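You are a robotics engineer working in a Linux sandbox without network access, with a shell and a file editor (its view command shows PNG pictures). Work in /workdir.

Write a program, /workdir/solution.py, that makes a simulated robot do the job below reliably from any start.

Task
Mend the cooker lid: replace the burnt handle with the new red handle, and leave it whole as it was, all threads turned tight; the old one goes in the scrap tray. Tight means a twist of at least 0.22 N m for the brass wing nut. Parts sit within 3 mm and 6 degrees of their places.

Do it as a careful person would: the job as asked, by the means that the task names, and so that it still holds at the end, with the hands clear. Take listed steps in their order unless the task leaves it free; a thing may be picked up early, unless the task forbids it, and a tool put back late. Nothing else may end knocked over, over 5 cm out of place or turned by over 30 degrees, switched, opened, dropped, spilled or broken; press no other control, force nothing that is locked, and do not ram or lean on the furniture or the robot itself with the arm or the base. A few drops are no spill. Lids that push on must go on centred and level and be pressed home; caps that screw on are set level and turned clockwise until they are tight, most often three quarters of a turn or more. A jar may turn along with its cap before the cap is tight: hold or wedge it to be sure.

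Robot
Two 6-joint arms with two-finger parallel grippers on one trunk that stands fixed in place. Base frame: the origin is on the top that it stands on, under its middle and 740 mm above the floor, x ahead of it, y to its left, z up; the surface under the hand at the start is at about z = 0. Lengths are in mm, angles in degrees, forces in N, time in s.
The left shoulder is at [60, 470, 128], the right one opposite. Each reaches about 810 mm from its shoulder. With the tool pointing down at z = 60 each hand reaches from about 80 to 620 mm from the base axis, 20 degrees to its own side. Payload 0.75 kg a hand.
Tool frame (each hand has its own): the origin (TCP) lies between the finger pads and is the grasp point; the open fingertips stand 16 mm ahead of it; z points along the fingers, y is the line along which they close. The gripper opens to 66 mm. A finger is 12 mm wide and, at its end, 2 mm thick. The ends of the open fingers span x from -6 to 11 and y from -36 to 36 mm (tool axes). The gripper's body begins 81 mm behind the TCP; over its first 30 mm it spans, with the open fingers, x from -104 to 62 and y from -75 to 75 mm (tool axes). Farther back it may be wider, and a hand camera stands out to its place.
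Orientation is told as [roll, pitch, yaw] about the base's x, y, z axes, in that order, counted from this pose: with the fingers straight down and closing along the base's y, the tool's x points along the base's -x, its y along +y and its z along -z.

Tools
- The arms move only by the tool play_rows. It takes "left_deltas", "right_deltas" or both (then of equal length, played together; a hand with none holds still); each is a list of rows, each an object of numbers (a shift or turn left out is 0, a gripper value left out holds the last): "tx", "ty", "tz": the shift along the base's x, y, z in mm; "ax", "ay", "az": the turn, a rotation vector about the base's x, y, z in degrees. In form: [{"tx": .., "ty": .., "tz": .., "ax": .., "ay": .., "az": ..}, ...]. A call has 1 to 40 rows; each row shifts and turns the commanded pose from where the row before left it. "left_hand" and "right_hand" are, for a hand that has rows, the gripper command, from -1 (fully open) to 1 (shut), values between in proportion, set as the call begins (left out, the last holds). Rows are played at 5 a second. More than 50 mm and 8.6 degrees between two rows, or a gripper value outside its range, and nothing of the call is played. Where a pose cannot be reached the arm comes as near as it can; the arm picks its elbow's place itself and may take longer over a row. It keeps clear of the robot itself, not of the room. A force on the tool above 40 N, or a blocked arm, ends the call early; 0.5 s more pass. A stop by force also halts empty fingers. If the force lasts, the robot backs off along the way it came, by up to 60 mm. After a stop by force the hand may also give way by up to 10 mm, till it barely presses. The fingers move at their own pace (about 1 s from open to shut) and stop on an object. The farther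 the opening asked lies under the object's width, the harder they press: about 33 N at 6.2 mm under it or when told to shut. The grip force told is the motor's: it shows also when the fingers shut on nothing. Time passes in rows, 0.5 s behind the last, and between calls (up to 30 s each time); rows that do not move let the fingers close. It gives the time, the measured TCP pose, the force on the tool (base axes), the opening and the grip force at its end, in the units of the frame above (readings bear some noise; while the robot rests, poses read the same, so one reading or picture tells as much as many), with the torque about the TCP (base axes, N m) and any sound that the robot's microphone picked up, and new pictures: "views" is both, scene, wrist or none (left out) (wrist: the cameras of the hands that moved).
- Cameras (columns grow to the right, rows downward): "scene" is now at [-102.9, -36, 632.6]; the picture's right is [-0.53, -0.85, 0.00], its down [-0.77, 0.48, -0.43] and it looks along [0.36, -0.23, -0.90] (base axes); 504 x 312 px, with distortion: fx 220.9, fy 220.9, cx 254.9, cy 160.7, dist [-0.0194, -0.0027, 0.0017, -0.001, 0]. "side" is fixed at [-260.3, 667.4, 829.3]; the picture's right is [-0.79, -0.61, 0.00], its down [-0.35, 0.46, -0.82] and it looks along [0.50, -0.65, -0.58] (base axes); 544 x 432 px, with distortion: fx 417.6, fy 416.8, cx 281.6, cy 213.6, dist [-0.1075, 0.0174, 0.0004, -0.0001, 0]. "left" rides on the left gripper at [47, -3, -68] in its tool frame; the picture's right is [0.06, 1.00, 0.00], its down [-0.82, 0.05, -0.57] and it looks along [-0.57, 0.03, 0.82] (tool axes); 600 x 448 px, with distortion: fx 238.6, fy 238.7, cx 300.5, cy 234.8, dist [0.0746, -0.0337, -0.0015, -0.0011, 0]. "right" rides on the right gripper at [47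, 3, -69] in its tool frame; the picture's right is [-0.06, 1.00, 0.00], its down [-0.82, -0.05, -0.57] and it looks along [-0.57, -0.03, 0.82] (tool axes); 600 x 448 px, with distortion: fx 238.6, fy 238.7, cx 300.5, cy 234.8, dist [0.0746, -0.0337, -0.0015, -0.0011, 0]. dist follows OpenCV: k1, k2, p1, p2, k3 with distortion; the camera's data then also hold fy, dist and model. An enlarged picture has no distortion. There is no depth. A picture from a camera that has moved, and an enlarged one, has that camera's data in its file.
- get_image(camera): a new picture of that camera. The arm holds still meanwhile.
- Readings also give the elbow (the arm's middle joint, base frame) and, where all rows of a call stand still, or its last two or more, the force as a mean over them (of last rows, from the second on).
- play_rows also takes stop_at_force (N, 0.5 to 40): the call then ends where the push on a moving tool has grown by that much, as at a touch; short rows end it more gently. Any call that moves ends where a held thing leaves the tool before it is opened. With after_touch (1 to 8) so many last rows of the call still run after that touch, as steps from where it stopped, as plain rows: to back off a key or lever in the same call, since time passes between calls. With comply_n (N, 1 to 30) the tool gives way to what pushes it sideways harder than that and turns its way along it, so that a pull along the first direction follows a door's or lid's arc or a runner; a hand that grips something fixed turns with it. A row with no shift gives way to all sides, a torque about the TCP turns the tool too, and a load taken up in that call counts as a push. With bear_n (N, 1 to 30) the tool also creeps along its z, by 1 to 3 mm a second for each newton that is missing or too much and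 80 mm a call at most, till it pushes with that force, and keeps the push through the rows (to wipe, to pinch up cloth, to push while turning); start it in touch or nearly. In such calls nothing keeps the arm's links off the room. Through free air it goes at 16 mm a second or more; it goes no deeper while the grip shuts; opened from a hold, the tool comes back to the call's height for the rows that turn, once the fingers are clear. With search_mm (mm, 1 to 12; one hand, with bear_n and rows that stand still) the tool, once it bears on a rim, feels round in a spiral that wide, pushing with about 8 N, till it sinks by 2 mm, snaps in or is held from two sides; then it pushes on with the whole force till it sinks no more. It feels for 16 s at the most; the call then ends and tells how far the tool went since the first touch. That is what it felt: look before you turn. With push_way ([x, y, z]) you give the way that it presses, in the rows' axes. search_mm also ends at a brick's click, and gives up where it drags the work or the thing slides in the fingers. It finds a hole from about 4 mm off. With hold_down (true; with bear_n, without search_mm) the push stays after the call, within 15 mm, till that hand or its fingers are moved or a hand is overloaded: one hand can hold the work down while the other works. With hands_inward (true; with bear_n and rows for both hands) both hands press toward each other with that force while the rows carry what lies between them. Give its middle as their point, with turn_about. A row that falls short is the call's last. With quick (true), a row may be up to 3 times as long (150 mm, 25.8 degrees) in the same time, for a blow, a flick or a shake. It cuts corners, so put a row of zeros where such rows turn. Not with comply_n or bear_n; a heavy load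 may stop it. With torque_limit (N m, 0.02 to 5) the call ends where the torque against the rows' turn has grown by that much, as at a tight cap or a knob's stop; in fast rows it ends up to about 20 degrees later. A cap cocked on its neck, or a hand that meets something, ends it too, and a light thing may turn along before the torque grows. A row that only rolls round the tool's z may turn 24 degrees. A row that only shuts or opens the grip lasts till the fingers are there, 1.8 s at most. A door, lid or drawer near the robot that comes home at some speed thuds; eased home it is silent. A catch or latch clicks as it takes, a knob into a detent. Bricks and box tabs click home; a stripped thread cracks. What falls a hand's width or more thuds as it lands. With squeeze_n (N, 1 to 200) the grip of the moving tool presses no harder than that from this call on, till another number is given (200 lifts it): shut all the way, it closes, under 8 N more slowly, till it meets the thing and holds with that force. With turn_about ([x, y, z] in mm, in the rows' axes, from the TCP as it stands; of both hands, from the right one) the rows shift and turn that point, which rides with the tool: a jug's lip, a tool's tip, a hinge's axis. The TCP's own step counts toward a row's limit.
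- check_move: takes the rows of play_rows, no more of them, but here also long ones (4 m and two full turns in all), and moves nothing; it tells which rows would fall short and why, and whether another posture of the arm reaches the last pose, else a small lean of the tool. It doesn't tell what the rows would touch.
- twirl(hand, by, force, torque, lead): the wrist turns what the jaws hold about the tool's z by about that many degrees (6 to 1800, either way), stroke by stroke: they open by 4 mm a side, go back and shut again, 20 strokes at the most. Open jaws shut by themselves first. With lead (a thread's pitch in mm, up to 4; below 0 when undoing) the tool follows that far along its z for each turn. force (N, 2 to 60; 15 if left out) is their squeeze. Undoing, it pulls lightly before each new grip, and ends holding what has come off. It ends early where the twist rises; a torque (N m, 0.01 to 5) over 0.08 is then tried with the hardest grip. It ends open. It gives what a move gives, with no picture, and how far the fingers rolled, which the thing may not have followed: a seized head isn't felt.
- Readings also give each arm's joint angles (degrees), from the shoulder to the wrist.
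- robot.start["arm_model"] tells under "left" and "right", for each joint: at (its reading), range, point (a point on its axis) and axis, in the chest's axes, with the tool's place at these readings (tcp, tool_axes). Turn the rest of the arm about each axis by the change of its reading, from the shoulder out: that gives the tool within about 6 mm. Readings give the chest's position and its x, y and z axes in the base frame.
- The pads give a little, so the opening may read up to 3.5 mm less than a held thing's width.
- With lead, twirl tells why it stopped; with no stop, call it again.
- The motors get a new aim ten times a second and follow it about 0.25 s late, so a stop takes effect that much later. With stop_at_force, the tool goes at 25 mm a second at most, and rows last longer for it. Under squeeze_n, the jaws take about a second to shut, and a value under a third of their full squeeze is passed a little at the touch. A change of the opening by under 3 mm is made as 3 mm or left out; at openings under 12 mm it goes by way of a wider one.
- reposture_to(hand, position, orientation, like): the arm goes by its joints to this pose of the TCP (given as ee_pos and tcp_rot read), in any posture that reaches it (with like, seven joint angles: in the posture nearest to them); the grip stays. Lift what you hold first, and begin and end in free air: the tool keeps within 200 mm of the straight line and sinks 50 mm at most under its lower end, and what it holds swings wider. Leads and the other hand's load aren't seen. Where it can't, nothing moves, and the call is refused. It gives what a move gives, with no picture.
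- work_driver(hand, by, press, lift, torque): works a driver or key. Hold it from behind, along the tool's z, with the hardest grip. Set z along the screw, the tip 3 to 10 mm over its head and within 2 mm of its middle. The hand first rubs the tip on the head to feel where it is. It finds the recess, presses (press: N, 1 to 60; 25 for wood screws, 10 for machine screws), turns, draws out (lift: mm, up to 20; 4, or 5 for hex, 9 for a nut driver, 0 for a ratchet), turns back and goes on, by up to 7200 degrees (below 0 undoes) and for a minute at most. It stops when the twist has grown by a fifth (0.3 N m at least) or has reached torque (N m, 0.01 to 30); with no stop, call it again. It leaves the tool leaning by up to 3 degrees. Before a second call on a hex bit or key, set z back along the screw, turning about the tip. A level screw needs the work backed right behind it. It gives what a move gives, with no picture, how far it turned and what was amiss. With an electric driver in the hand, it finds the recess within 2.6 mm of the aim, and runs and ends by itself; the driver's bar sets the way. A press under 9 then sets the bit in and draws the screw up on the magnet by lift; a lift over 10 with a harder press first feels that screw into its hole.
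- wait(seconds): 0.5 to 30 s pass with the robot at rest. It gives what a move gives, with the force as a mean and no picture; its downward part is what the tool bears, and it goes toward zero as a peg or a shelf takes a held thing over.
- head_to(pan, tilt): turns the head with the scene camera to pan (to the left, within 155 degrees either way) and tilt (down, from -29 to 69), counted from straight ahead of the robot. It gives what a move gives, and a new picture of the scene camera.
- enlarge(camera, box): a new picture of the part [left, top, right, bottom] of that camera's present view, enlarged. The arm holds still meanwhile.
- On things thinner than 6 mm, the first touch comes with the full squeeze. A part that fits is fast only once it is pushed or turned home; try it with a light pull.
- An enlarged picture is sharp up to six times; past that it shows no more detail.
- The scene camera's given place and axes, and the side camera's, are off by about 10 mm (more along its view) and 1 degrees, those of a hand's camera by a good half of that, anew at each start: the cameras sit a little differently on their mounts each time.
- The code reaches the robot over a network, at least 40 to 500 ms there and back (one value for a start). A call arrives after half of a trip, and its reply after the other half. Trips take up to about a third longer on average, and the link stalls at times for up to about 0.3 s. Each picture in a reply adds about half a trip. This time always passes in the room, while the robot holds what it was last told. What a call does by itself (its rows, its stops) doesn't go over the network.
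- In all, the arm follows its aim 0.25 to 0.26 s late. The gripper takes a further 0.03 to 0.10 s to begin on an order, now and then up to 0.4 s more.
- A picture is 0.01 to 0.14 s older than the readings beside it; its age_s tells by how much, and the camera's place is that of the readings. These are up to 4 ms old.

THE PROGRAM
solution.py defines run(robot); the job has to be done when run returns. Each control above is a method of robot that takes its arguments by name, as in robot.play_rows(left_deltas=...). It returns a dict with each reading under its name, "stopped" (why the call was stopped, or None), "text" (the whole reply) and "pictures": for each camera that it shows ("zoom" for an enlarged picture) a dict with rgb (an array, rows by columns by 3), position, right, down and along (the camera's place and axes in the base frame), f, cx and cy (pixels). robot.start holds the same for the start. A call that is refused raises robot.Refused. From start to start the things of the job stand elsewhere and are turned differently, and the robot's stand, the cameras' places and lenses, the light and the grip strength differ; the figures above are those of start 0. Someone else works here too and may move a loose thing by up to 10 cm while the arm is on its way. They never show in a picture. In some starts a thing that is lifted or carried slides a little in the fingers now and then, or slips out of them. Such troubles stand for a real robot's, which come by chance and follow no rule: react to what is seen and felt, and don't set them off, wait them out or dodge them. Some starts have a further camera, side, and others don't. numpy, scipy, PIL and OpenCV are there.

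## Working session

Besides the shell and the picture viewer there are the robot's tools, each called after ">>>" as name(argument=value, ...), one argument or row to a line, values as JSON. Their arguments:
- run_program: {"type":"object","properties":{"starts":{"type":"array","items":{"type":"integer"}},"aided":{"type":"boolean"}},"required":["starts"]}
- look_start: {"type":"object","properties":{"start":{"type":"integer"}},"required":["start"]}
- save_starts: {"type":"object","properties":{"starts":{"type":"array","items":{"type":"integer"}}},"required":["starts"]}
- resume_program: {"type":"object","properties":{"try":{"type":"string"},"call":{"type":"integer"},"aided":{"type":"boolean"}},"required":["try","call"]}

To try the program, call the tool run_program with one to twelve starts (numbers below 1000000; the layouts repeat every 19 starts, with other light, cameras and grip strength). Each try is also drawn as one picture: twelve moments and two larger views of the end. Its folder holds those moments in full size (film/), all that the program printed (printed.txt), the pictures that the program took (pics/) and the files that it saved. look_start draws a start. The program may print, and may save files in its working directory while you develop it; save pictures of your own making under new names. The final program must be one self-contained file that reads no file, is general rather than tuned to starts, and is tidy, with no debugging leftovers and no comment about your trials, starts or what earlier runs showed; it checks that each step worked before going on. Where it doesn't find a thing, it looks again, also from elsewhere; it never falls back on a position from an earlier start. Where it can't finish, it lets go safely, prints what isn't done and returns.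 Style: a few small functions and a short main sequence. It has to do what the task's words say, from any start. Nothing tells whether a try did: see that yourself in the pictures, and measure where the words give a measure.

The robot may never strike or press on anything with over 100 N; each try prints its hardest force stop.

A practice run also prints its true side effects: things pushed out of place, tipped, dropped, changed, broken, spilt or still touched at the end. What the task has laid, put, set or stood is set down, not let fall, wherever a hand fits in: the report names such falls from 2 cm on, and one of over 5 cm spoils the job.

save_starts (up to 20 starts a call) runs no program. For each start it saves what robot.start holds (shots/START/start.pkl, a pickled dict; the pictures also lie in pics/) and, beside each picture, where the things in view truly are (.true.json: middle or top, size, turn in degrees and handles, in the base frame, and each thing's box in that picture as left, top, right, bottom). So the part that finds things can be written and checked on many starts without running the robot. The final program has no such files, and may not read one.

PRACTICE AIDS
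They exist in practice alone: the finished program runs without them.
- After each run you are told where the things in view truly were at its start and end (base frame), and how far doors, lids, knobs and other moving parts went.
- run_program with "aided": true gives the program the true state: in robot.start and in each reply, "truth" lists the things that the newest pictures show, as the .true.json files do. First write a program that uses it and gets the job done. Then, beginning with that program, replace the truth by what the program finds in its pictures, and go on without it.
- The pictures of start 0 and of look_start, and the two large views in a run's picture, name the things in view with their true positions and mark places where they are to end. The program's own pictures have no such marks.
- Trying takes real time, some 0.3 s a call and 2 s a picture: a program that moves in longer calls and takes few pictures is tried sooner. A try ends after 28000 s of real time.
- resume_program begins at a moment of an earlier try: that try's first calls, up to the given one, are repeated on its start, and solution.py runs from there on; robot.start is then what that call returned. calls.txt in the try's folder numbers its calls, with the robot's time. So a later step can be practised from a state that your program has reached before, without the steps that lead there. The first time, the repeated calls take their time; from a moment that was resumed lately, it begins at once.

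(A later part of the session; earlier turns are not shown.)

```bash
cd /workdir; cat src/d_arm.py
```

```text
# ---------------------------------------------------------------- the arms

DOWN, TCP = frame(turn=(0, 180, 0)), np.eye(4)
TRAVEL_Z = 135.0


class Trouble(Exception):
    """A step that could not be done."""


class Arm:
    """One arm. It makes up for its joints' friction and learns from its camera where its hand truly is.

    Goals are true poses, of the tool or of the frame `held` that rides with it.
    """

    JOINTS = [0, 1, 3, 4, 5, 6]

    def __init__(self, robot, side):
        self.robot, self.side = robot, side
        model, chest = robot.start["arm_model"][side], np.array(robot.start["chest position"])
        self.points = np.array(model["point"])[self.JOINTS] + chest
        self.axes = np.array(model["axis"])[self.JOINTS]
        self.axes /= np.linalg.norm(self.axes, axis=1)[:, None]
        self.zero, self.limits = np.array(model["at"])[self.JOINTS], np.array(model["range"])[self.JOINTS]
        self.tool = frame(chest + model["tcp"])
        self.tool[:3, :3] = Rotation.from_matrix(np.transpose(model["tool_axes"])).as_matrix()
        self.clockwise = -np.sign(self.axes[5, 2])
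        self.note(robot.start)
        self.view = Picture(robot.start["pictures"][side])
        self.eye = self.mount = inverse(self.forward(self.angles)[0]) @ self.view.pose
        self.errors, self.spread = np.zeros(9), np.diag([2.0] * 6 + [10.0] * 3) ** 2
        self.aim, self.learned = self.angles.copy(), np.zeros((2, 6))

    def forward(self, angles, held=TCP):
        """The pose at these joint angles, and how it changes with each of them."""
        pose, lines = np.eye(4), []
        for point, axis, angle in zip(self.points, self.axes, angles - self.zero):
            lines.append((apply(pose, point), pose[:3, :3] @ axis))
            turn = frame(turn=axis * angle)
            turn[:3, 3] = point - turn[:3, :3] @ point
            pose = pose @ turn
        pose = pose @ self.tool @ held
        points, axes = np.swapaxes(lines, 0, 1)
        return pose, np.c_[np.radians(np.cross(axes, pose[:3, 3] - points)), axes].T

    def solve(self, goal, angles, held=TCP, free=1.0, weights=np.ones(6)):
        """The joint angles, near these, at which the free joints come nearest to a pose."""
        for _ in range(40):
            pose, slopes = self.forward(angles, held)
            slopes = slopes * free * weights[:, None]
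            step = np.linalg.solve(slopes.T @ slopes + 0.01 * np.eye(6), slopes.T @ (gap(pose, goal) * weights))
            angles = angles + step * min(1, 20 / max(abs(step).max(), 1e-9))
            if abs(step).max() < 0.002:
                break
        return angles

    def note(self, reply):
        self.reply, side = reply, self.side
        read = frame(reply[f"{side}_ee_pos"])
        read[:3, :3] = Rotation.from_euler("xyz", reply[f"{side}_tcp_rot"], degrees=True).as_matrix()
        self.angles = self.solve(read @ DOWN, np.array(reply[f"{side}_joint angles"])[self.JOINTS])
        self.width = reply[f"{side}_gripper_width"]

    def pose(self, held=TCP, errors=None):
        errors = self.errors if errors is None else errors
        return frame(errors[6:]) @ self.forward(self.angles + errors[:6], held)[0]

    def angles_for(self, goal, held=TCP):
        """The joint angles for a goal, with the elbow up and the last joint within half a turn."""
        goal, away = frame(-self.errors[6:]) @ goal, (goal @ inverse(held))[:3, 3] - self.points[0]
        angles = np.array([np.degrees(np.arctan2(away[1], away[0])) * self.axes[0, 2], 0, 90, 0, 90, 0])
        angles[5] = -self.clockwise * gap(self.forward(angles, held)[0], goal)[5]
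        angles = self.solve(goal, angles, held) - self.errors[:6]
        angles[5] = wrap(angles[5])
        return angles

    def reach(self, pose):
        return size((pose[:3, 3] - self.points[0])[:2])

    def lead(self, angles, way):
        """How far the aims must lie from the joints to move each this way (-1 or 1) or to hold it (0)."""
        far = (self.reach(self.forward(angles)[0]) - 450) / 100
        sag = np.array([0, -1.25 - 0.32 * far, -0.55, 0, 0.15, 0])
        friction = np.array([0.17, 1.16 + 0.21 * far, 0.5, 0.05, 0.27, 0.28])
        return sag + way * friction + ((1 - way) * self.learned[0] + (1 + way) * self.learned[1]) / 2

    def play(self, aims, **options):
        """Send rows that take the commanded pose through these joint aims."""
        poses = [self.forward(aim)[0] for aim in [self.aim] + list(aims)]
        rows = []
        for step in map(gap, poses, poses[1:]):
            roll = size(step[:5]) < 0.01
            count = int(max(size(step[:3]) / 48, size(step[3:]) / (23.5 if roll else 8.4))) + 1
            rows += [dict(zip(("tx", "ty", "tz", "ax", "ay", "az"), (step / count).tolist()))] * count
        self.aim = aims[-1]
        for first in range(0, len(rows), 40):
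            self.note(self.robot.play_rows(**{f"{self.side}_deltas": rows[first:first + 40]}, **options))
            if self.reply["stopped"]:
                debug("stopped", self.reply["stopped"])  #D
                self.aim = self.angles.copy()
                break

    def drive(self, angles, pace=30.0, learn=True, **options):
        """Take the joints straight to these angles, at about `pace` mm a row."""
        step = angles - self.angles
        way = np.sign(step) * (abs(step) > 0.03)
        count = int(size(abs(self.forward(angles)[1][:3] * step).sum(1)) / 1.4 / pace + abs(step[5]) / 8.2) + 1
        path = np.linspace(self.angles, angles, count + 1)[1:]
        self.play([point + self.lead(point, way) for point in path], **options)
        self.spread[:6, :6] += np.diag(0.015 * np.minimum(abs(step), 30)) ** 2
        if learn and not self.reply["stopped"]:
            surprise = self.aim - self.angles - self.lead(self.angles, way)
            self.learned = np.clip(self.learned + 0.7 * surprise * [way < 0, way > 0], -0.8, 0.8)

    def move(self, goal, held=TCP, **options):
        self.drive(self.angles_for(goal, held), **options)

    def ease(self, goal, held=TCP, rise=True, **options):
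        """A step of a few mm by the wrist and, if it is to rise or sink, the shoulder; the tool leans a little."""
        angles = self.solve(frame(-self.errors[6:]) @ goal, self.angles + self.errors[:6], held,
                            np.array([0, rise, 0, 1, 1, 1]), np.array([1, 1, rise, 0.1, 0.1, 3]))
        self.drive(angles - self.errors[:6], **options)

    def settle(self, goal, held=TCP, sideways=0.6, upright=1.2):
        for _ in range(8):
            miss = gap(self.pose(held), goal)
            if size(miss[:2]) > 5 or abs(miss[2]) > 12 or size(miss[3:5]) > 2:
                self.move(goal, held)
            elif size(miss[:2]) > sideways or abs(miss[2]) > upright or abs(miss[5]) > sideways:
                self.ease(goal, held, abs(miss[2]) > upright)
            else:
                break
        debug("settled", _, gap(self.pose(held), goal))  #D

    def spin(self, angle, pace=23.0, **options):
        """Turn the last joint alone, clockwise from above."""
        step = np.array([0, 0, 0, 0, 0, angle * self.clockwise])
        self.play(np.linspace(self.aim, self.aim + step, int(abs(angle) / pace) + 2)[1:], **options)

    def grip(self, width):
        """Open to a width, or shut on 0; the joints are relieved of side loads meanwhile."""
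        aim = self.angles + self.lead(self.angles, 0)
        self.play([aim] * (2 if width else 5), **{f"{self.side}_hand": 1 - width / 33})

    def travel(self, goal, held=TCP):
        """Go up, across and down to a goal."""
        for pose in (self.pose(), goal @ inverse(held)):
            self.move(raised(pose, max(0.0, TRAVEL_Z - pose[2, 3])))
        self.move(goal, held)

    def park(self):
        """Go to the arm's own side, where its commanded pose is set anew."""
        if self.pose()[2, 3] < TRAVEL_Z:
            self.drive(self.solve(raised(self.forward(self.angles)[0], TRAVEL_Z - self.pose()[2, 3]), self.angles))
        spot = [300.0, np.sign(self.points[0, 1]) * 520.0, 230.0]
        self.aim = self.solve(frame(spot) @ DOWN, np.array([0.0, 0, 90, 0, 90, 0]))
        self.note(self.robot.reposture_to(hand=self.side, position=spot, orientation=[0, 0, 0],
                                          like=np.insert(self.aim, 2, 0).tolist()))

    def shoot(self, point=None, span=60.0):
        """A picture from the hand's camera, placed truly: its whole view, or a span in mm round a point."""
        if point is None:
            picture = self.view = Picture(self.robot.get_image(camera=self.side)["pictures"][self.side])
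        else:
            box = self.view.box(apply(inverse(self.pose(self.eye)), point), span)
            picture = Picture(self.robot.enlarge(camera=self.side, box=box)["pictures"]["zoom"])
        self.angles = self.solve(picture.pose, self.angles, self.mount)
        picture.pose = self.pose(self.eye)
        return picture

    def fingers(self):
        return [(FINGERS[side], inverse(self.eye) @ place(y=side * self.width / 2)) for side in (-1, 1)]

    def calibrate(self):
        """Find the camera's place on the hand from the fingers' outlines at two openings."""
        shots = []
        for width in (24, 66):
            self.grip(width)
            self.note(self.robot.wait(seconds=0.6))
            shots.append((self.shoot(apply(self.pose(), (3, 0, 4)), 100), self.width))

        def views(step):
            back = inverse(nudged(self.mount, step))
            return [(picture, FINGER_ENDS[side], back @ place(y=side * width / 2), ())
                    for picture, width in shots for side in (-1, 1)]

        spread = np.diag([8.0] * 3 + [0.6] * 3) ** 2
        fits = [fit([0, 0, back, 0, 0, 0], spread, views, (8, 8, 5, 3, 1.5, 0.8, 0.5)) for back in (0, -12, 12)]
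        step, _, hits = max(fits, key=lambda result: result[2][:, 0].sum())
        debug("calibrated", self.side, step, hits.tolist())  #D
        self.eye = nudged(self.mount, step)
        return share(hits) > 0.5

    def look(self, pictures, things, loose=(), reaches=(4, 2, 1, 0.7), carried=()):
        """Fit the arm's errors, and the numbers of loose things with the given spreads, to pictures.

        things(numbers) lists (feature, pose in the room); carried lists (feature, pose in the hand).
        Returns those numbers and the hits for each feature.
        """
        hiding = self.fingers() + [(solid, inverse(self.eye) @ at) for item, at in carried for solid in item.solids]

        def views(numbers):
            back = inverse(self.pose(self.eye, numbers[:9]))
            return [(picture, feature, back @ pose, hiding)
                    for feature, pose in things(numbers[9:]) for picture in pictures]

        spread = np.diag(np.r_[[0.15] * 6, [0.7] * 3, loose]) ** 2
        spread[:9, :9] += self.spread
        numbers, spread, hits = fit(np.r_[self.errors, np.zeros(len(loose))], spread, views, reaches)
        self.errors, self.spread = numbers[:9], spread[:9, :9]
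        return numbers[9:], hits.reshape(-1, len(pictures), 2).sum(1)
```

```bash
cd /workdir; cat src/e_find.py src/f_task.py xhead.py devlog.py lm.py t3.py lay.py
```

```text
# ---------------------------------------------------------------- finding things

HEAD_VIEWS = ((-10, 60), (-35, 55), (15, 55), (-10, 45))
LYING = (8.0, 8.0, 0.01, 0.01, 0.01, 6.0)


def guesses(picture, feature, base, near, radius):
    """Poses at height `base` whose footprint is filled with the feature's colour, best first."""
    middle, half = feature.middle, feature.half
    cell = np.clip(half[1] / 5, 1.5, 4.0)
    ticks = np.arange(-radius - half[0] - 30, radius + half[0] + 30, cell)
    xs, ys = np.meshgrid(near[0] + ticks, near[1] + ticks)
    seen = apply(inverse(picture.pose), np.c_[xs.ravel(), ys.ravel(), np.full(xs.size, base + middle[2])])
    pixels = picture.pixels(seen).astype(np.float32).reshape(*xs.shape, 2)
    shown = picture.shows(pixels) & (seen[:, 2] > 20).reshape(xs.shape)
    if not shown.any():
        return []
    colour = cv2.remap((np.log(picture.rgb + 10) @ feature.mix).astype(np.float32), pixels, None, cv2.INTER_LINEAR)
    filled = np.where(shown, np.clip(((colour - np.median(colour[shown])) / feature.contrast - 1) / 3, 0, 1), 0.4)
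    offsets = np.arange(-int((size(half) + 20) / cell), int((size(half) + 20) / cell) + 1) * cell
    offsets = np.stack(np.meshgrid(offsets, offsets), -1)
    yaws, scores = np.arange(0, 180, 5), []
    for yaw in yaws:
        outside = (abs(offsets @ place(yaw=yaw)[:2, :2]) - half[:2]).max(-1)
        inner, outer = (outside > -20) & (outside <= 0), (outside > 3) & (outside < 18)
        scores.append(cv2.filter2D(filled, -1, inner / inner.sum() - outer / outer.sum()))
    best, found = np.max(scores, 0) * (np.hypot(xs - near[0], ys - near[1]) < radius), []
    while len(found) < 3 and best.max() > 0.25:
        at = np.unravel_index(best.argmax(), best.shape)
        found.append(place(xs[at], ys[at], base, yaws[np.argmax([score[at] for score in scores])]) @ place(-middle[0]))
        best[np.hypot(xs - xs[at], ys - ys[at]) < 1.5 * half[0]] = 0
    return found


def confirm(picture, features, guess, hiding=()):
    """How well a lying thing fits the picture near a guess, whichever way round, and its pose."""
    back, pivot, results = inverse(picture.pose), frame(features[0].middle), []
    for yaw in range(0, 360, 90):
        start = guess @ pivot @ place(yaw=yaw)

        def views(step):
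            return [(picture, feature, back @ nudged(start, step) @ inverse(pivot), hiding) for feature in features]

        step, _, hits = fit(np.zeros(6), np.diag([8.0, 8.0, 5.0, 1.5, 1.5, 6.0]) ** 2, views, (12, 8, 4, 2, 1))
        pose = nudged(start, step) @ inverse(pivot)
        results.append((np.mean([share(row) for row in hits]), place(*pose[:2, 3], guess[2, 3], yaw_of(pose))))
    return max(results, key=lambda result: result[0])


def survey(robot, name, base=0.0, near=(250, -80), radius=400):
    """Find a thing with the head's camera, turning the head if need be."""
    features = THINGS[name]
    for pan, tilt in HEAD_VIEWS:
        view = Picture(robot.head_to(pan=pan, tilt=tilt)["pictures"]["scene"])
        for guess in guesses(view, features[0], base, near, radius):
            box = view.box(apply(inverse(view.pose) @ guess, features[0].middle), 520 if name == "lid" else 360)
            merit, pose = confirm(Picture(robot.enlarge(camera="scene", box=box)["pictures"]["zoom"]), features, guess)
            debug("survey", name, merit, pose[:3, 3], yaw_of(pose))  #D
            if merit > 0.65:
                return pose
    raise Trouble(f"the {name} is not to be seen")


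# ---------------------------------------------------------------- seeing the work from the hand

ON_STUD = (0.01, 0.01, 1.5, 0.01, 0.01, 15.0)
NUT_GRIP = frame((0, 0.5, 20.5), (0, 0, 90)) @ DOWN
NUT_OPENING = 46.0


def landmarks(lid):
    return [(feature, lid) for feature in [BOARD, BUTTON] + SCREWS]


def sight(arm, lid, name=None, pose=None, spreads=LYING, carried=(), reaches=(4, 2, 1, 0.7)):
    """Refresh where the hand is from the lid; with a name, return that thing's pose, or None if it is not there."""
    features = THINGS[name] if name else []
    pictures = [arm.shoot()]
    if name:
        pictures.append(arm.shoot(apply(pose, features[0].middle), 2.8 * features[0].half[0]))
    before = arm.pose()  #D

    def things(step):
        return [(feature, nudged(pose, step)) for feature in features] + landmarks(lid)

    step, hits = arm.look(pictures, things, spreads if name else (), reaches, carried)
    debug("sight", name, "hand moved", gap(before, arm.pose()), "thing", step, hits.tolist())  #D
    if not name:
        return share(hits) > 0.5
    return nudged(pose, step) if share(hits[:len(features)]) > 0.55 else None


def lock_on(arm, lid):
    """Point a hand at the lid and teach it where the lid is."""
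    middle = lid @ frame(BOARD.middle)
    bearing = np.degrees(np.arctan2(*(middle[:3, 3] - arm.points[0])[1::-1]))
    for height, short in ((200, 0), (160, 40), (240, 80)):
        short = max(short, arm.reach(middle) - 450)
        lean = -np.degrees(np.arctan2(short, height))
        arm.travel(place(*middle[:3, 3], bearing) @ frame((-short, 0, height), (0, lean, 0)) @ DOWN)
        pictures, errors, spread = [arm.shoot()], arm.errors, arm.spread
        for shift in sorted(product((0, -22, 22, -44, 44), repeat=2), key=size):
            arm.errors = errors + np.r_[np.zeros(6), shift, 0]
            hits = arm.look(pictures, lambda _: landmarks(lid), reaches=(18, 14, 10, 7, 4, 2, 1))[1]
            debug("lock on", shift, hits.tolist(), arm.errors)  #D
            if share(hits) > 0.65:
                return
            arm.errors, arm.spread = errors, spread
    raise Trouble(f"the {arm.side} hand's camera does not find the lid")


def in_hand(arm, name, held, spreads, reaches=(4, 3, 2, 1, 0.7)):
    """The pose in the hand of what it holds, or None if it is not there."""
    features = THINGS[name]
    picture = arm.shoot(apply(arm.pose(held), features[0].middle), 3.4 * features[0].half[0])

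    def views(step):
        return [(picture, feature, inverse(arm.eye) @ nudged(held, step), arm.fingers()) for feature in features]

    step, _, hits = fit(np.zeros(6), np.diag(spreads) ** 2, views, reaches)
    debug("in hand", name, arm.width, step, hits.tolist())  #D
    return nudged(held, step) if share(hits) > 0.55 and arm.width > 20 else None


# ---------------------------------------------------------------- the wing nuts


def facing(arm, pose, grip, last_joint):
    """A half-turn-symmetric thing's pose, the way round that puts the last joint nearest to an angle."""
    return min((pose, pose @ place(yaw=180)),
               key=lambda way: abs(arm.angles_for(way @ grip)[5] - last_joint))


def reach_nut(arm, lid, nut, sense):
    """Put the open fingers round the wings of a nut on its stud, wound back for a stroke in this sense."""
    nut = facing(arm, nut, NUT_GRIP, -80 * sense * arm.clockwise)
    arm.travel(raised(nut @ NUT_GRIP, 32))
    arm.grip(NUT_OPENING)
    nut = sight(arm, lid, "wing nut", nut, ON_STUD[:5] + (25.0,), reaches=(8, 6, 4, 2, 1, 0.7))
    if nut is None:
        raise Trouble("a wing nut is not on its stud")
    arm.settle(raised(nut @ NUT_GRIP, 32), sideways=1.5, upright=6)
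    arm.move(raised(nut @ NUT_GRIP, 2), pace=10)
    return nut


def grip_nut(arm, lid, nut):
    """Look at the nut between the open fingers, centre on it and shut them."""
    nut = sight(arm, lid, "wing nut", nut, ON_STUD)
    if nut is None:
        raise Trouble("a wing nut is not on its stud")
    arm.settle(nut @ NUT_GRIP, sideways=0.8, upright=1.8)
    arm.grip(0)
    debug("gripped nut at", nut[2, 3], "width", arm.width, gap(nut @ NUT_GRIP, arm.pose()))  #D
    return nut


def wind_back(arm, nut, turned):
    """Let go after a stroke and turn back by a half turn; returns where the nut should now be."""
    arm.grip(NUT_OPENING)
    arm.spin(-np.sign(turned) * 180)
    return nut @ place(z=-turned / 360, yaw=180 - turned)


def unscrew(arm, lid, stud):
    """Turn a nut off its stud and lift it; returns its pose in the hand."""
    nut = reach_nut(arm, lid, lid @ place(stud, 0, NUT_SEAT_Z), -1)
    height = NUT_SEAT_Z
    for _ in range(30):
        nut = grip_nut(arm, lid, nut)
        held = inverse(arm.pose()) @ nut
        turned = -90 - arm.angles[5] * arm.clockwise
        height = max(height, nut[2, 3])
        last = height - (turned - 75) / 360 > NUT_FREE_Z + 0.3
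        turned -= 75 * last
        arm.spin(turned)
        height -= turned / 360
        debug("turned", turned, height, arm.pose(held)[:3, 3] - nut[:3, 3], arm.reply[arm.side + "_wrist_force"], arm.reply[arm.side + "_torque"])  #D
        if last:
            arm.move(raised(arm.pose(), 25), pace=4)
            held = in_hand(arm, "wing nut", held, (2, 0.5, 2, 2, 8, 3))
            if held is not None:
                return held
            arm.grip(NUT_OPENING)
            nut = reach_nut(arm, lid, nut @ place(z=-turned / 360, yaw=-turned), -1)
        else:
            nut = wind_back(arm, nut, turned)
    raise Trouble("a wing nut does not come off")


def corner_for(arm, lid, taken):
    """The free corner of the board that this arm reaches best, as a nut's pose."""
    spots = [lid @ place(BOARD.middle[0] + x * 99, y * 78, BOARD_TOP, -54 * x * y) for x in (-1, 1) for y in (-1, 1)]
    return min((spot for spot in spots if all(size(gap(spot, nut)[:3]) > 60 for nut in taken)),
               key=lambda spot: abs(arm.reach(spot) - 350))


def stand_nut(arm, lid, held, spot):
    """Set the held nut down on its foot."""
    spot = facing(arm, spot, inverse(held), arm.angles[5])
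    arm.travel(raised(spot, 25), held)
    sight(arm, lid, carried=[(NUT, held)])
    held = in_hand(arm, "wing nut", held, (2, 0.5, 2, 2, 8, 3))
    arm.move(raised(spot, 3), held, pace=10)
    arm.settle(raised(spot, -0.5), held, sideways=3, upright=0.8)
    arm.grip(NUT_OPENING)
    nut = sight(arm, lid, "wing nut", arm.pose(held), (3, 3, 1, 5, 5, 5))
    debug("stood", nut[:3, 3], tilt_of(nut))  #D
    arm.move(raised(arm.pose(), 60), pace=15)
    return nut


# ---------------------------------------------------------------- the job


class Job:
    def __init__(self, robot):
        self.robot, self.arms = robot, {side: Arm(robot, side) for side in ("right", "left")}
        self.lid, self.active, self.ready, self.nuts = None, None, set(), []

    def arm_for(self, pose):
        """The arm nearer to a pose, ready for work, with the other out of its way."""
        return self.use(min(self.arms.values(), key=lambda arm: arm.reach(pose)))

    def use(self, arm):
        if self.active not in (None, arm):
            self.active.park()
        self.active = arm
        if arm.side not in self.ready:
            arm.calibrate()
            lock_on(arm, self.lid)
            self.ready.add(arm.side)
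        return arm

    def look_around(self):
        for arm in self.arms.values():
            arm.park()
        self.lid = survey(self.robot, "lid")

    def take_off(self, stud):
        arm = self.arm_for(self.lid @ place(stud))
        held = unscrew(arm, self.lid, stud)
        self.nuts.append(stand_nut(arm, self.lid, held, corner_for(arm, self.lid, self.nuts)))
import sys,glob,pickle,os,time; sys.path.insert(0,'/workdir')
import numpy as np
np.set_printoptions(precision=2,suppress=True,linewidth=200)
ROBOT=[None]; OUT=[open('dbg.txt','w') if '/runs/' in os.getcwd() else sys.stdout]
def debug(*a):
    r=ROBOT[0]
    print('#%d'%(r.n if r else 0),*[round(float(x),2) if isinstance(x,(float,np.floating)) else x for x in a],flush=True,file=OUT[0])
for f in sorted(glob.glob('/workdir/src/[a-z]_*.py')): exec(compile(open(f).read(),f,'exec'),globals())
from devlog import Logged
def tool(point,yaw): return place(*point,yaw)@DOWN
def truth(robot,names=('nut',)):
    r=robot.get_image(camera='scene')
    debug('truth',[(t['centre'],t['yaw'],t['tilt']) for t in r.get('truth',[]) if any(n in t['name'] for n in names) and 'centre' in t])
def loadlog(run,start=None):
    f=open(glob.glob(f'/workdir/runs/{int(run):03d}_start{"*" if start is None else start}/log.pkl')[0],'rb'); L=[]
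    while True:
        try: L.append(pickle.load(f))
        except (EOFError,pickle.UnpicklingError): return L
class Replay:
    Refused=RuntimeError
    def __init__(s,L,n=0): s.L=L; s.start=L[0]['r']; s.n=n
    def __getattr__(s,name):
        def call(**kw):
            s.n+=1; e=s.L[s.n]; assert e['name']==name,(s.n,name,e['name']); return e['r']
        return call
def overlay(views,reach=1.5,gamma=0.7):
    ims={}
    for v in views:
        p=v[0]; im=ims.setdefault(id(p),np.ascontiguousarray((255*(p.rgb/255)**gamma).astype(np.uint8)))
        pts,px,nm,good=match(*v,reach); at=p.pixels(apply(v[2],pts)) if len(pts) else []
        for x,y,g in zip(at,px,good): cv2.circle(im,(int(round(x[0])),int(round(x[1]))),1,(0,255,0) if g and size(x-y)<1.5 else (255,0,255),-1)
    return list(ims.values())
FITS=[]
def spy():
    global fit
    plain=fit
    def fit(guess,spread,views,reaches):
        out=plain(guess,spread,views,reaches); FITS.append((overlay(views(np.array(guess,float))),overlay(views(out[0])))); return out
from lm import montage
def keep(job,name):
    st={k:v for k,v in job.__dict__.items() if k not in('robot','arms','active')}
    st['_arms']={s:{k:getattr(a,k) for k in a.__dict__ if k not in('robot','view','reply')} for s,a in job.arms.items()}
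    st['_active']=job.active and job.active.side; st['_start']=START[0]; st['_n']=job.robot.n
    pickle.dump(st,open(f'state_{name}.pkl','wb')); debug('KEPT',name,'call',job.robot.n,'t',job.robot.time)
START=[None]
def begin(robot,run=None,name=None):
    robot=ROBOT[0]=Logged(robot)
    if run is None: START[0]=robot.start; return Job(robot)
    st=pickle.load(open(f'/workdir/runs/{run}/state_{name}.pkl','rb'))
    robot.start=START[0]=st.pop('_start'); job=Job(robot); robot.n=st.pop('_n')
    for s,d in st.pop('_arms').items(): job.arms[s].__dict__.update(d)
    act=st.pop('_active'); job.active=act and job.arms[act]; job.__dict__.update(st)
    r=robot.wait(seconds=0.5)
    for a in job.arms.values(): a.note(r)
    return job
import pickle, numpy as np, time
class Logged:
    def __init__(s,robot):
        s._r=robot; s.Refused=robot.Refused; s.start=robot.start; s.n=0; s.time=0; s.tag=None
        s.f=open('log.pkl','wb'); s.put('start',{},robot.start)
    def put(s,name,kw,r):
        pickle.dump(dict(n=s.n,name=name,kw=kw,tag=s.tag,r=r),s.f); s.f.flush()
    def __getattr__(s,name):
        def call(**kw):
            r=getattr(s._r,name)(**kw); s.n+=1; s.time=r.get('time',s.time); s.put(name,kw,r); return r
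        return call
import sys,cv2,numpy as np,pickle,glob
def load(run):
    f=open(glob.glob(f'/workdir/runs/{int(run):03d}_*/log.pkl')[0],'rb'); L=[]
    while True:
        try: e=pickle.load(f)
        except (EOFError,pickle.UnpicklingError): return L
        if isinstance(e,list): return e
        L.append(e)
def montage(ims,cols,W,out='/workdir/pics/m.png',labels=None,H=None):
    o=[]
    H=H or int(W*448/600)
    for i,im in enumerate(ims):
        s=min(W/im.shape[1],H/im.shape[0])
        im=cv2.resize(im,None,fx=s,fy=s,interpolation=cv2.INTER_CUBIC if s>1 else cv2.INTER_AREA)
        if im.ndim==2: im=np.dstack([im]*3)
        c=np.zeros((H,W,3),np.uint8); c[:im.shape[0],:im.shape[1]]=im[:H,:W]
        if labels: cv2.putText(c,str(labels[i]),(3,14),0,0.45,(255,255,0),1)
        o.append(c)
    while len(o)%cols: o.append(o[0]*0)
    cv2.imwrite(out,np.vstack([np.hstack(o[i:i+cols]) for i in range(0,len(o),cols)])[:,:,::-1])
if __name__=='__main__':
    L=load(sys.argv[1]); cols=int(sys.argv[2]); W=int(sys.argv[3]); sel=sys.argv[4:]
    ims=[];lab=[]
    for e in L:
        for c,p in e['r'].get('pictures',{}).items():
            if not sel and e['n']>0 or str(e['n']) in sel or f"{e['n']}{c}" in sel or f"{e['tag']}:{c}" in sel or e['tag'] in sel:
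                ims.append(p['rgb']); lab.append(f"{e['n']} {c} {e['tag']}")
    montage(ims,cols,W,labels=lab); print(len(ims))
exec(open('/workdir/xhead.py').read())
r=ROBOT[0]=Replay(loadlog(16,16)); job=Job(r); job.look_around(); spy()
try: job.use(job.arms['right'])
except Trouble: pass
montage(FITS[0][0]+FITS[0][1]+FITS[1][0]+FITS[1][1],2,640)
import json,glob,pickle,numpy as np
def layout(s):
    T={}
    for f in sorted(glob.glob(f'shots/{s}/pics/*.true.json')):
        d=json.load(open(f)); d=d if isinstance(d,list) else d.get('things',d)
        for t in d:
            k=t['name']
            if 'centre' in t: T.setdefault(k,t)
    return T
if __name__=='__main__':
  for s in range(19):
    T=layout(s); st=pickle.load(open(f'shots/{s}/start.pkl','rb'))
    f=lambda k:('%4d %4d %4d'%(*T[k]['centre'][:2],T[k]['yaw'])) if k in T else '      -       '
    b=T.get('burnt handle')
    print('%2d'%s,'A',b and (b['centre'][0],b['centre'][1]+77),'| red',f('red handle'),'| tray',f('scrap tray'),'| leaf',f('leaflet'),'| L',np.round(st['left_ee_pos']).astype(int),'R',np.round(st['right_ee_pos']).astype(int),list(st['pictures'])[-1][:2], round(st['right_tcp_rot'][2]),round(st['left_tcp_rot'][2]))
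  print(T['leaflet']); print(st['arm_model'])
```

```bash
cd /workdir; awk '/KEPT B/{f=1} f' runs/017_start16/dbg.txt | cut -c1-220 | tail -50; cat runs/017_start16/printed.txt | tail
```

```text
#635 settled 7 [ -2.09   2.68 -25.68  -0.31   0.09  -0.04]
#638 sight wing nut hand moved [-0.07  0.27  0.16  0.01  0.06 -0.01] thing [-0.    0.   -0.3   0.   -0.   -0.03] [[133, 156], [30, 35], [0, 0], [0, 0], [0, 0], [0, 0], [0, 0]]
#646 settled 7 [ -1.57   1.92 -23.23  -0.45  -0.22   0.05]
#647 gripped nut at 73.18 width 0.0 [ 2.86 -4.31 49.08  0.35  0.19 -0.11]
#648 turned -181.05 79.83 [  7.39  -9.69 -21.64] [1.1, -1.2, -2.2] [-0.11, -0.07, 0.0]
#650 in hand wing nut 0.0 [-1.09 -0.05 -0.33 -0.22  3.64  0.38] [[4, 78]]
#657 sight wing nut hand moved [ 0.33 -0.36 -0.12 -0.06 -0.08  0.03] thing [ 0.    0.   -0.38  0.    0.   -0.97] [[111, 156], [36, 42], [0, 0], [0, 0], [0, 0], [14, 14], [0, 0]]
#665 settled 7 [ -1.97   2.7  -21.91  -0.56  -0.29  -0.01]
#668 sight wing nut hand moved [-0.22  0.23  0.26  0.02  0.05 -0.04] thing [-0.    0.   -0.14  0.   -0.   -0.09] [[131, 156], [29, 35], [0, 0], [0, 0], [0, 0], [0, 0], [0, 0]]
#676 settled 7 [ -2.16   4.03 -23.92  -0.21  -0.14   0.06]
#677 gripped nut at 73.16 width 0.0 [ 3.77 -7.23 49.8   0.28  0.25 -0.14]
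#678 turned -181.01 80.33 [  8.98 -16.66 -19.66] [4.4, -5.9, 1.0] [0.09, 0.08, 0.02]
#680 in hand wing nut 0.0 [0. 0. 0. 0. 0. 0.] [[0, 78]]
#687 sight wing nut hand moved [ 0.01 -0.13 -0.33 -0.01 -0.03  0.03] thing [ 0.    0.   -0.36  0.    0.   -0.99] [[115, 156], [37, 42], [0, 0], [0, 0], [0, 0], [14, 14], [0, 0]]
#695 settled 7 [ -1.63   3.14 -25.16  -0.18  -0.19   0.15]
#698 sight wing nut hand moved [ 0.07  0.06  0.37  0.03  0.04 -0.02] thing [-0.    0.   -0.1   0.   -0.   -0.01] [[130, 156], [29, 34], [0, 0], [0, 0], [0, 0], [0, 0], [0, 0]]
#706 settled 7 [ -1.65   2.49 -22.01  -0.69  -0.39  -0.03]
#707 gripped nut at 73.2 width 0.0 [ 2.82 -4.76 47.46  0.59  0.35 -0.03]
#708 turned -180.92 80.83 [  6.18 -10.79 -21.47] [1.6, -3.6, -1.1] [-0.04, -0.04, 0.0]
#710 in hand wing nut 0.0 [-2.56  0.05 -0.86 -0.02  5.69  0.29] [[5, 78]]
#717 sight wing nut hand moved [ 0.06 -0.05 -0.5   0.01 -0.05  0.05] thing [ 0.    0.   -0.37  0.    0.   -0.83] [[113, 156], [38, 43], [0, 0], [0, 0], [0, 0], [14, 14], [0, 0]]
#725 settled 7 [ -2.33   2.78 -25.17  -0.4    0.07   0.11]
#728 sight wing nut hand moved [-0.21 -0.15  0.35 -0.02  0.04 -0.02] thing [-0.    0.   -0.11  0.   -0.   -0.11] [[130, 156], [30, 35], [0, 0], [0, 0], [0, 0], [0, 0], [0, 0]]
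#736 settled 7 [ -2.1    1.98 -19.22  -0.73  -0.18   0.02]
#737 gripped nut at 73.22 width 0.0 [ 3.75 -5.23 47.29  0.42  0.19 -0.09]
#738 turned -181.09 81.33 [  8.68 -10.74 -21.15] [0.3, -0.7, -0.8] [-0.09, -0.03, 0.01]
#740 in hand wing nut 0.0 [-1.38 -0.06 -0.42 -0.22  3.63  0.42] [[4, 78]]
#747 sight wing nut hand moved [ 0.37  0.09 -0.21  0.01 -0.03 -0.02] thing [-0.    0.   -0.31  0.    0.   -1.04] [[119, 156], [38, 43], [0, 0], [0, 0], [0, 0], [14, 14], [0, 0]]
#755 settled 7 [ -2.45   2.86 -28.95  -0.05  -0.05  -0.08]
#758 sight wing nut hand moved [-0.13 -0.07  0.23  0.04  0.06 -0.01] thing [-0.    0.   -0.18  0.   -0.   -0.06] [[130, 156], [31, 35], [0, 0], [0, 0], [0, 0], [0, 0], [0, 0]]
#766 settled 7 [ -1.88   3.18 -24.46  -0.53  -0.36   0.09]
#767 gripped nut at 73.23 width 0.0 [ 3.53 -5.7  51.89  0.37  0.2  -0.25]
#768 turned -181.15 81.84 [  8.24 -13.14 -21.41] [1.9, -1.3, -1.2] [-0.04, -0.07, -0.01]
#770 in hand wing nut 0.0 [0. 0. 0. 0. 0. 0.] [[0, 78]]
#777 sight wing nut hand moved [ 0.02 -0.02 -0.   -0.04 -0.08  0.07] thing [ 0.    0.   -0.35  0.    0.   -1.07] [[115, 156], [36, 42], [0, 0], [0, 0], [0, 0], [14, 14], [0, 0]]
#785 settled 7 [ -1.49   1.75 -19.5   -0.83  -0.58  -0.04]
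#788 sight wing nut hand moved [-0.19  0.15  0.2   0.01  0.06 -0.03] thing [-0.    0.   -0.17  0.   -0.   -0.04] [[131, 156], [30, 35], [0, 0], [0, 0], [0, 0], [0, 0], [0, 0]]
#796 settled 7 [ -1.45   2.49 -25.78  -0.21  -0.25   0.2 ]
#797 gripped nut at 73.22 width 0.0 [ 1.67 -4.67 53.31 -0.07  0.17 -0.25]
#798 turned -181.08 82.34 [  5.97 -11.66 -19.63] [0.0, 1.2, -1.3] [-0.05, -0.03, -0.04]
#800 in hand wing nut 0.0 [-2.26  0.07 -0.72 -0.05  6.36  0.35] [[5, 78]]
#807 sight wing nut hand moved [ 0.48 -0.49 -0.55 -0.04 -0.08  0.03] thing [-0.    0.   -0.5   0.    0.   -1.06] [[119, 156], [36, 42], [0, 0], [0, 0], [0, 0], [14, 14], [0, 0]]
#815 settled 7 [ -2.3    2.43 -28.72  -0.02  -0.02  -0.11]
#818 sight wing nut hand moved [-0.46  0.29  0.44  0.04  0.07 -0.06] thing [-0.    0.   -0.04  0.   -0.   -0.07] [[131, 156], [30, 34], [0, 0], [0, 0], [0, 0], [0, 0], [0, 0]]
#826 settled 7 [ -1.21   2.08 -26.18  -0.25  -0.15  -0.  ]
#827 gripped nut at 73.18 width 0.0 [ 2.16 -4.09 54.62  0.06  0.09  0.04]
#828 turned -180.84 82.84 [  6.2  -10.42 -20.73] [1.8, -1.1, -1.0] [-0.06, -0.05, -0.01]
#830 in hand wing nut 0.0 [-1.74  0.25 -0.65  0.51  3.4  -0.52] [[5, 78]]
#837 sight wing nut hand moved [ 0.41 -0.03 -0.38 -0.01 -0.05  0.08] thing [ 0.    0.   -0.3   0.    0.   -0.78] [[118, 156], [38, 43], [0, 0], [0, 0], [0, 0], [14, 14], [0, 0]]
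#845 settled 7 [ -0.97   1.71 -18.29  -0.51  -0.28  -0.07]
  File "solution.py", line 5, in run
    job.take_off(0); keep(job,'A')
    ~~~~~~~~~~~~^^^
  File "/workdir/src/f_task.py", line 179, in take_off
    held = unscrew(arm, self.lid, stud)
  File "/workdir/src/f_task.py", line 125, in unscrew
    raise Trouble("a wing nut does not come off")
<run_path>.Trouble: a wing nut does not come off
```

```bash
cd /workdir; awk '/KEPT B/{f=1} f' runs/017_start0/dbg.txt | grep -v settled | cut -c1-200 | head -90
```

```text
#139 KEPT B call 139 t 245.6
#140 truth [([250.0, -75.0, 76.0], -90.0, 0), ([173.0, -130.0, 24.0], 144.0, 0)]
#146 sight wing nut hand moved [ 1.07 -0.46  1.07  0.09  0.26 -0.06] thing [-0.    0.    0.89  0.    0.    0.21] [[145, 156], [31, 40], [18, 18], [0, 0], [0, 0], [0, 0], [4, 4]]
#149 sight wing nut hand moved [-0.22  0.57  0.62  0.06  0.03 -0.04] thing [-0.    0.   -0.03  0.    0.   -0.37] [[136, 158], [25, 33], [18, 18], [0, 0], [0, 0], [0, 0], [0, 0]]
#152 gripped nut at 66.86 width 34.5 [-0.51  0.18  0.14 -0.67  0.37  0.  ]
#153 turned -155.52 67.3 [-0.03 -0.21  0.19] [-1.6, -1.6, 0.4] [0.05, -0.07, -0.07]
#157 sight wing nut hand moved [ 0.07  0.08  0.06 -0.07  0.02  0.  ] thing [-0.    0.   -0.04  0.    0.   -0.58] [[144, 158], [32, 34], [0, 0], [0, 0], [2, 5], [10, 14], [14, 14]]
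#161 gripped nut at 67.25 width 34.5 [-0.21  0.22  0.62 -1.03 -0.5  -0.11]
#162 turned -181.41 67.8 [ 0.04 -0.05  0.36] [-0.7, 3.2, 2.2] [0.14, -0.05, -0.04]
#166 sight wing nut hand moved [ 0.27  0.08 -0.25 -0.05  0.02 -0.05] thing [-0.    0.    0.04 -0.    0.   -1.16] [[141, 158], [32, 34], [0, 0], [0, 0], [1, 4], [10, 14], [14, 14]]
#168 gripped nut at 67.79 width 34.5 [ 0.63  0.52  0.74 -1.49 -1.41  0.18]
#169 turned -181.56 68.3 [ 1.41 -0.03  0.68] [-1.3, -1.4, 1.1] [0.27, -0.11, -0.06]
#173 sight wing nut hand moved [-0.06  0.01 -0.04 -0.02 -0.    0.03] thing [-0.    0.   -0.05 -0.    0.   -1.4 ] [[139, 158], [33, 35], [0, 0], [0, 0], [6, 7], [10, 14], [14, 14]]
#177 gripped nut at 68.24 width 34.5 [-0.49  0.43 -0.06  0.18 -0.19 -0.24]
#178 turned -180.53 68.8 [0.92 0.31 0.6 ] [0.8, 1.3, -0.8] [0.18, -0.03, -0.06]
#182 sight wing nut hand moved [-0.24 -0.26 -0.03 -0.01  0.01  0.01] thing [-0.    0.   -0.01 -0.    0.   -0.63] [[142, 158], [32, 34], [0, 0], [0, 0], [6, 6], [10, 14], [14, 14]]
#187 gripped nut at 68.74 width 34.5 [-0.78  0.19  1.46 -0.08 -0.5   0.08]
#188 turned -180.65 69.31 [ 0.42 -0.32  0.7 ] [0.3, 2.6, 0.0] [0.14, -0.08, -0.04]
#192 sight wing nut hand moved [ 0.07  0.21 -0.21 -0.02 -0.02 -0.04] thing [-0.    0.   -0.07 -0.    0.   -0.53] [[144, 158], [34, 36], [0, 0], [0, 0], [10, 12], [11, 14], [14, 14]]
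#194 gripped nut at 69.17 width 34.5 [ 0.07 -0.12  1.27 -0.45 -1.26  0.01]
#195 turned -181.09 69.81 [ 0.44 -0.12  0.53] [-2.1, -1.5, 1.3] [0.2, -0.11, -0.05]
#199 sight wing nut hand moved [ 0.16 -0.21  0.02  0.02 -0.02 -0.02] thing [-0.    0.   -0.04 -0.    0.   -0.39] [[144, 158], [33, 35], [0, 0], [0, 0], [14, 14], [11, 14], [14, 14]]
#205 gripped nut at 69.63 width 34.5 [ 0.46 -0.09 -1.62 -0.02  0.12  0.2 ]
#206 turned -179.01 70.31 [ 1.05 -0.29  0.68] [-1.3, 0.0, -0.6] [0.21, -0.05, -0.02]
#210 sight wing nut hand moved [-0.39  0.21  0.08 -0.    0.05  0.03] thing [-0.    0.    0.09 -0.    0.   -0.52] [[144, 158], [32, 34], [0, 0], [0, 0], [4, 4], [11, 14], [14, 14]]
#211 gripped nut at 70.22 width 34.5 [ 0.36  0.06 -1.5  -0.19 -0.23  0.34]
#212 turned -180.72 70.81 [0.04 0.23 0.61] [-0.8, 0.5, -0.6] [0.19, -0.1, -0.04]
#216 sight wing nut hand moved [ 0.31 -0.02  0.23  0.01 -0.04  0.01] thing [-0.    0.   -0.1  -0.    0.   -0.44] [[145, 158], [32, 34], [0, 0], [0, 0], [4, 7], [10, 14], [14, 14]]
#217 gripped nut at 70.62 width 34.5 [-0.34  0.5  -1.21 -0.25 -0.45  0.57]
#218 turned -180.52 71.31 [0.76 0.21 0.67] [0.5, 0.6, -1.0] [0.16, -0.09, -0.03]
#222 sight wing nut hand moved [ 0.06  0.06 -0.14 -0.   -0.01 -0.01] thing [-0.    0.    0.03 -0.    0.   -0.57] [[141, 158], [33, 35], [0, 0], [0, 0], [6, 8], [10, 14], [14, 14]]
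#224 gripped nut at 71.16 width 34.5 [-0.19  0.2   1.58  0.09 -0.84  0.24]
#225 turned -181.03 71.81 [0.75 0.36 0.95] [-1.2, -0.6, -0.3] [0.3, -0.14, -0.05]
#229 sight wing nut hand moved [-0.27 -0.14 -0.04 -0.02  0.02 -0.04] thing [-0.    0.    0.02 -0.    0.   -0.44] [[142, 158], [34, 36], [0, 0], [0, 0], [13, 14], [11, 14], [14, 14]]
#231 gripped nut at 71.68 width 34.5 [ 0.44 -0.16  1.06 -0.26 -1.56 -0.2 ]
#232 turned -256.37 72.53 [0.64 0.38 0.22] [-2.0, 1.0, 6.8] [-0.12, 0.11, -0.05]
#233 stopped stopped in row 7 (right hand): the held thing left the tool; the commanded pose is now the measured one
#234 in hand wing nut 0.0 [-1.41 -0.09 -0.71 -0.09  1.44  0.01] [[2, 4]]
#241 sight wing nut hand moved [ 1.23 -0.61 -0.35  0.05  0.14 -0.06] thing [-0.    0.    0.15 -0.   -0.   -0.56] [[135, 156], [59, 63], [18, 18], [14, 14], [14, 14], [0, 0], [14, 14]]
#247 sight wing nut hand moved [-0.79  0.19  0.29 -0.01  0.03  0.16] thing [-0.    0.    0.03 -0.    0.   -0.  ] [[134, 158], [53, 59], [8, 8], [14, 14], [14, 14], [0, 0], [11, 14]]
#256 gripped nut at 72.57 width 0.0 [-0.82 -0.49 20.27 -1.05  0.59  0.4 ]
#257 turned -179.13 73.07 [ 0.04  1.91 -6.89] [1.4, 3.8, 1.0] [0.02, -0.04, -0.04]
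#259 in hand wing nut 0.0 [ 0.39  0.01  0.02  0.35 -0.57 -1.49] [[4, 45]]
#266 sight wing nut hand moved [ 0.89 -0.3  -0.39  0.01 -0.02 -0.17] thing [-0.    0.   -0.61 -0.    0.    0.93] [[136, 156], [60, 64], [18, 18], [14, 14], [14, 14], [0, 0], [14, 14]]
#272 sight wing nut hand moved [-0.67  0.62  0.42  0.03 -0.    0.13] thing [-0.    0.   -0.04  0.    0.   -0.07] [[139, 158], [54, 59], [8, 8], [13, 14], [14, 14], [0, 0], [13, 14]]
#281 gripped nut at 72.41 width 0.0 [ 0.28 -1.18 18.67 -1.33  0.68 -0.02]
#282 turned -179.39 73.57 [ 1.92 -0.49 -6.64] [1.4, 2.7, -1.1] [0.01, -0.04, -0.01]
#284 in hand wing nut 0.0 [ 1.96 -0.14  0.64 -0.08 -2.35  0.19] [[3, 47]]
#291 sight wing nut hand moved [ 0.54 -0.36 -0.31 -0.02 -0.   -0.15] thing [-0.    0.   -0.53 -0.    0.    0.55] [[133, 156], [60, 64], [18, 18], [14, 14], [14, 14], [0, 0], [14, 14]]
#298 sight wing nut hand moved [-0.49  0.45  0.07  0.    0.01  0.16] thing [-0.    0.    0.08  0.   -0.   -0.03] [[138, 158], [54, 59], [10, 10], [14, 14], [14, 14], [0, 0], [11, 14]]
#307 gripped nut at 72.46 width 0.0 [ 0.15 -0.32 16.38 -3.58  1.61 -0.04]
#308 turned -179.63 74.07 [ 0.1  -1.37 -2.8 ] [1.3, 5.4, -0.1] [-0.14, 0.01, -0.01]
#310 in hand wing nut 0.0 [ 0.74  0.04  0.35 -0.   -0.72  0.  ] [[2, 41]]
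#317 sight wing nut hand moved [ 0.46 -0.56 -0.01  0.02  0.01 -0.13] thing [-0.    0.   -0.37 -0.    0.    0.43] [[133, 156], [60, 64], [18, 18], [14, 14], [14, 14], [0, 0], [14, 14]]
#323 sight wing nut hand moved [-0.57  0.47  0.04 -0.02 -0.01  0.13] thing [-0.    0.   -0.13  0.    0.   -0.08] [[139, 158], [54, 59], [10, 10], [14, 14], [14, 14], [0, 0], [12, 14]]
#332 gripped nut at 72.47 width 0.0 [-2.11 -0.88 18.5  -3.92  2.03 -0.26]
#333 turned -179.93 74.57 [-2.63 -1.97 -3.73] [0.3, 5.1, 0.3] [-0.09, -0.01, 0.01]
#335 in hand wing nut 0.0 [ 0.19  0.01  0.09  0.01 -0.11  0.  ] [[0, 35]]
#342 sight wing nut hand moved [ 0.89 -0.25 -0.18  0.02  0.   -0.15] thing [-0.    0.   -0.36 -0.    0.    0.11] [[132, 156], [60, 64], [18, 18], [14, 14], [14, 14], [0, 0], [14, 14]]
#353 sight wing nut hand moved [-0.83  0.34  0.28 -0.   -0.03  0.15] thing [-0.    0.   -0.09 -0.    0.   -0.03] [[137, 158], [53, 59], [10, 10], [14, 14], [14, 14], [0, 0], [14, 14]]
#362 gripped nut at 72.52 width 0.0 [-0.47 -0.24 21.25 -3.8   1.92  0.16]
#363 turned -179.38 75.06 [-1.17 -2.09 -6.49] [1.9, 4.9, 0.1] [-0.09, 0.08, -0.04]
#365 in hand wing nut 0.0 [-1.17  0.05 -0.47  0.03  0.78  0.  ] [[1, 37]]
#372 sight wing nut hand moved [ 0.48 -0.49 -0.1   0.    0.01 -0.14] thing [-0.    0.   -0.65 -0.    0.    0.73] [[131, 156], [59, 63], [18, 18], [14, 14], [14, 14], [0, 0], [14, 14]]
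#378 sight wing nut hand moved [-0.4   0.44  0.39  0.09 -0.04  0.13] thing [-0.    0.    0.31  0.    0.   -0.11] [[121, 158], [54, 59], [10, 10], [14, 14], [14, 14], [0, 0], [14, 14]]
#387 gripped nut at 72.68 width 0.0 [-0.17  1.28 20.83 -3.64  1.7   0.04]
#388 turned -179.64 75.56 [-1.11  0.74 -6.19] [1.4, 3.5, -0.8] [-0.01, 0.01, 0.01]
#390 in hand wing nut 0.0 [ 1.86 -0.01  0.82  0.32 -4.67 -1.53] [[5, 55]]
#397 sight wing nut hand moved [ 0.61 -0.28 -0.25 -0.05  0.02 -0.12] thing [-0.    0.   -0.8  -0.    0.    0.63] [[131, 156], [60, 64], [18, 18], [14, 14], [14, 14], [0, 0], [14, 14]]
#408 sight wing nut hand moved [-0.56  0.09  0.11 -0.06  0.02  0.13] thing [-0.    0.    0.1   0.    0.   -0.13] [[141, 158], [54, 59], [10, 10], [14, 14], [14, 14], [0, 0], [12, 14]]
#417 gripped nut at 72.48 width 0.0 [ 1.46  3.29 24.83 -0.97  0.38 -0.  ]
#418 turned -179.54 76.06 [ 3.36  8.55 -6.96] [2.1, 2.8, -1.5] [-0.09, 0.0, -0.01]
#420 in hand wing nut 0.0 [ -1.93  -0.06  -1.17  -0.47 -10.5    1.1 ] [[23, 76]]
#427 sight wing nut hand moved [ 0.51 -0.2  -0.39  0.04 -0.   -0.15] thing [-0.    0.   -0.57 -0.    0.    0.4 ] [[134, 156], [60, 64], [18, 18], [14, 14], [14, 14], [0, 0], [14, 14]]
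#438 sight wing nut hand moved [-0.64  0.39  0.24  0.02 -0.03  0.15] thing [-0.    0.   -0.17 -0.    0.   -0.09] [[138, 158], [54, 59], [9, 9], [14, 14], [14, 14], [0, 0], [13, 14]]
#447 gripped nut at 72.23 width 0.0 [-0.29  1.81 23.82 -3.48  1.67 -0.14]
#448 turned -179.82 76.56 [-1.2   1.5  -6.87] [0.8, 4.0, 0.0] [-0.02, -0.06, -0.02]
#450 in hand wing nut 0.0 [ 1.5   0.13  0.77  0.27 -3.07 -1.75] [[4, 72]]
#457 sight wing nut hand moved [ 0.66 -0.36 -0.39 -0.02  0.05 -0.15] thing [-0.    0.   -0.25 -0.    0.    0.27] [[133, 156], [60, 64], [18, 18], [14, 14], [14, 14], [0, 0], [14, 14]]
#468 sight wing nut hand moved [-0.58  0.41  0.73 -0.05  0.04  0.12] thing [-0.   -0.    0.28 -0.    0.   -0.06] [[141, 158], [54, 59], [10, 10], [14, 14], [14, 14], [0, 0], [13, 14]]
#477 gripped nut at 72.76 width 0.0 [-0.7   0.87 18.28 -1.75  0.77  0.06]
#478 turned -179.67 77.06 [-0.31  4.21 -3.91] [2.0, 4.7, 0.6] [-0.07, -0.02, -0.01]
#480 in hand wing nut 0.0 [ 0.34  0.02  0.5   0.21 -3.93 -2.81] [[5, 47]]
#487 sight wing nut hand moved [ 0.63 -0.21 -0.51  0.02 -0.04 -0.12] thing [-0.    0.   -0.8  -0.    0.    0.65] [[126, 156], [61, 65], [18, 18], [12, 14], [14, 14], [0, 0], [14, 14]]
#498 sight wing nut hand moved [-0.72  0.25  0.04 -0.01  0.01  0.16] thing [-0.    0.    0.01 -0.    0.   -0.1 ] [[139, 158], [54, 59], [10, 10], [14, 14], [14, 14], [0, 0], [12, 14]]
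#507 gripped nut at 72.47 width 0.0 [ 1.27  2.01 23.46 -1.26  0.37 -0.2 ]
#508 turned -179.67 77.56 [ 3.62  5.9  -6.07] [1.5, 3.6, -0.8] [-0.1, 0.0, 0.02]
#510 in hand wing nut 0.0 [ -0.89   0.02   0.13   0.99 -10.01  -2.1 ] [[14, 76]]
#517 sight wing nut hand moved [ 0.79 -0.24 -0.13  0.01 -0.02 -0.14] thing [-0.    0.   -0.59 -0.    0.    0.33] [[138, 156], [60, 64], [18, 18], [14, 14], [14, 14], [0, 0], [14, 14]]
#528 sight wing nut hand moved [-0.68  0.23  0.63  0.03 -0.03  0.12] thing [-0.    0.    0.28 -0.    0.   -0.01] [[133, 158], [54, 59], [8, 8], [14, 14], [14, 14], [0, 0], [14, 14]]
```

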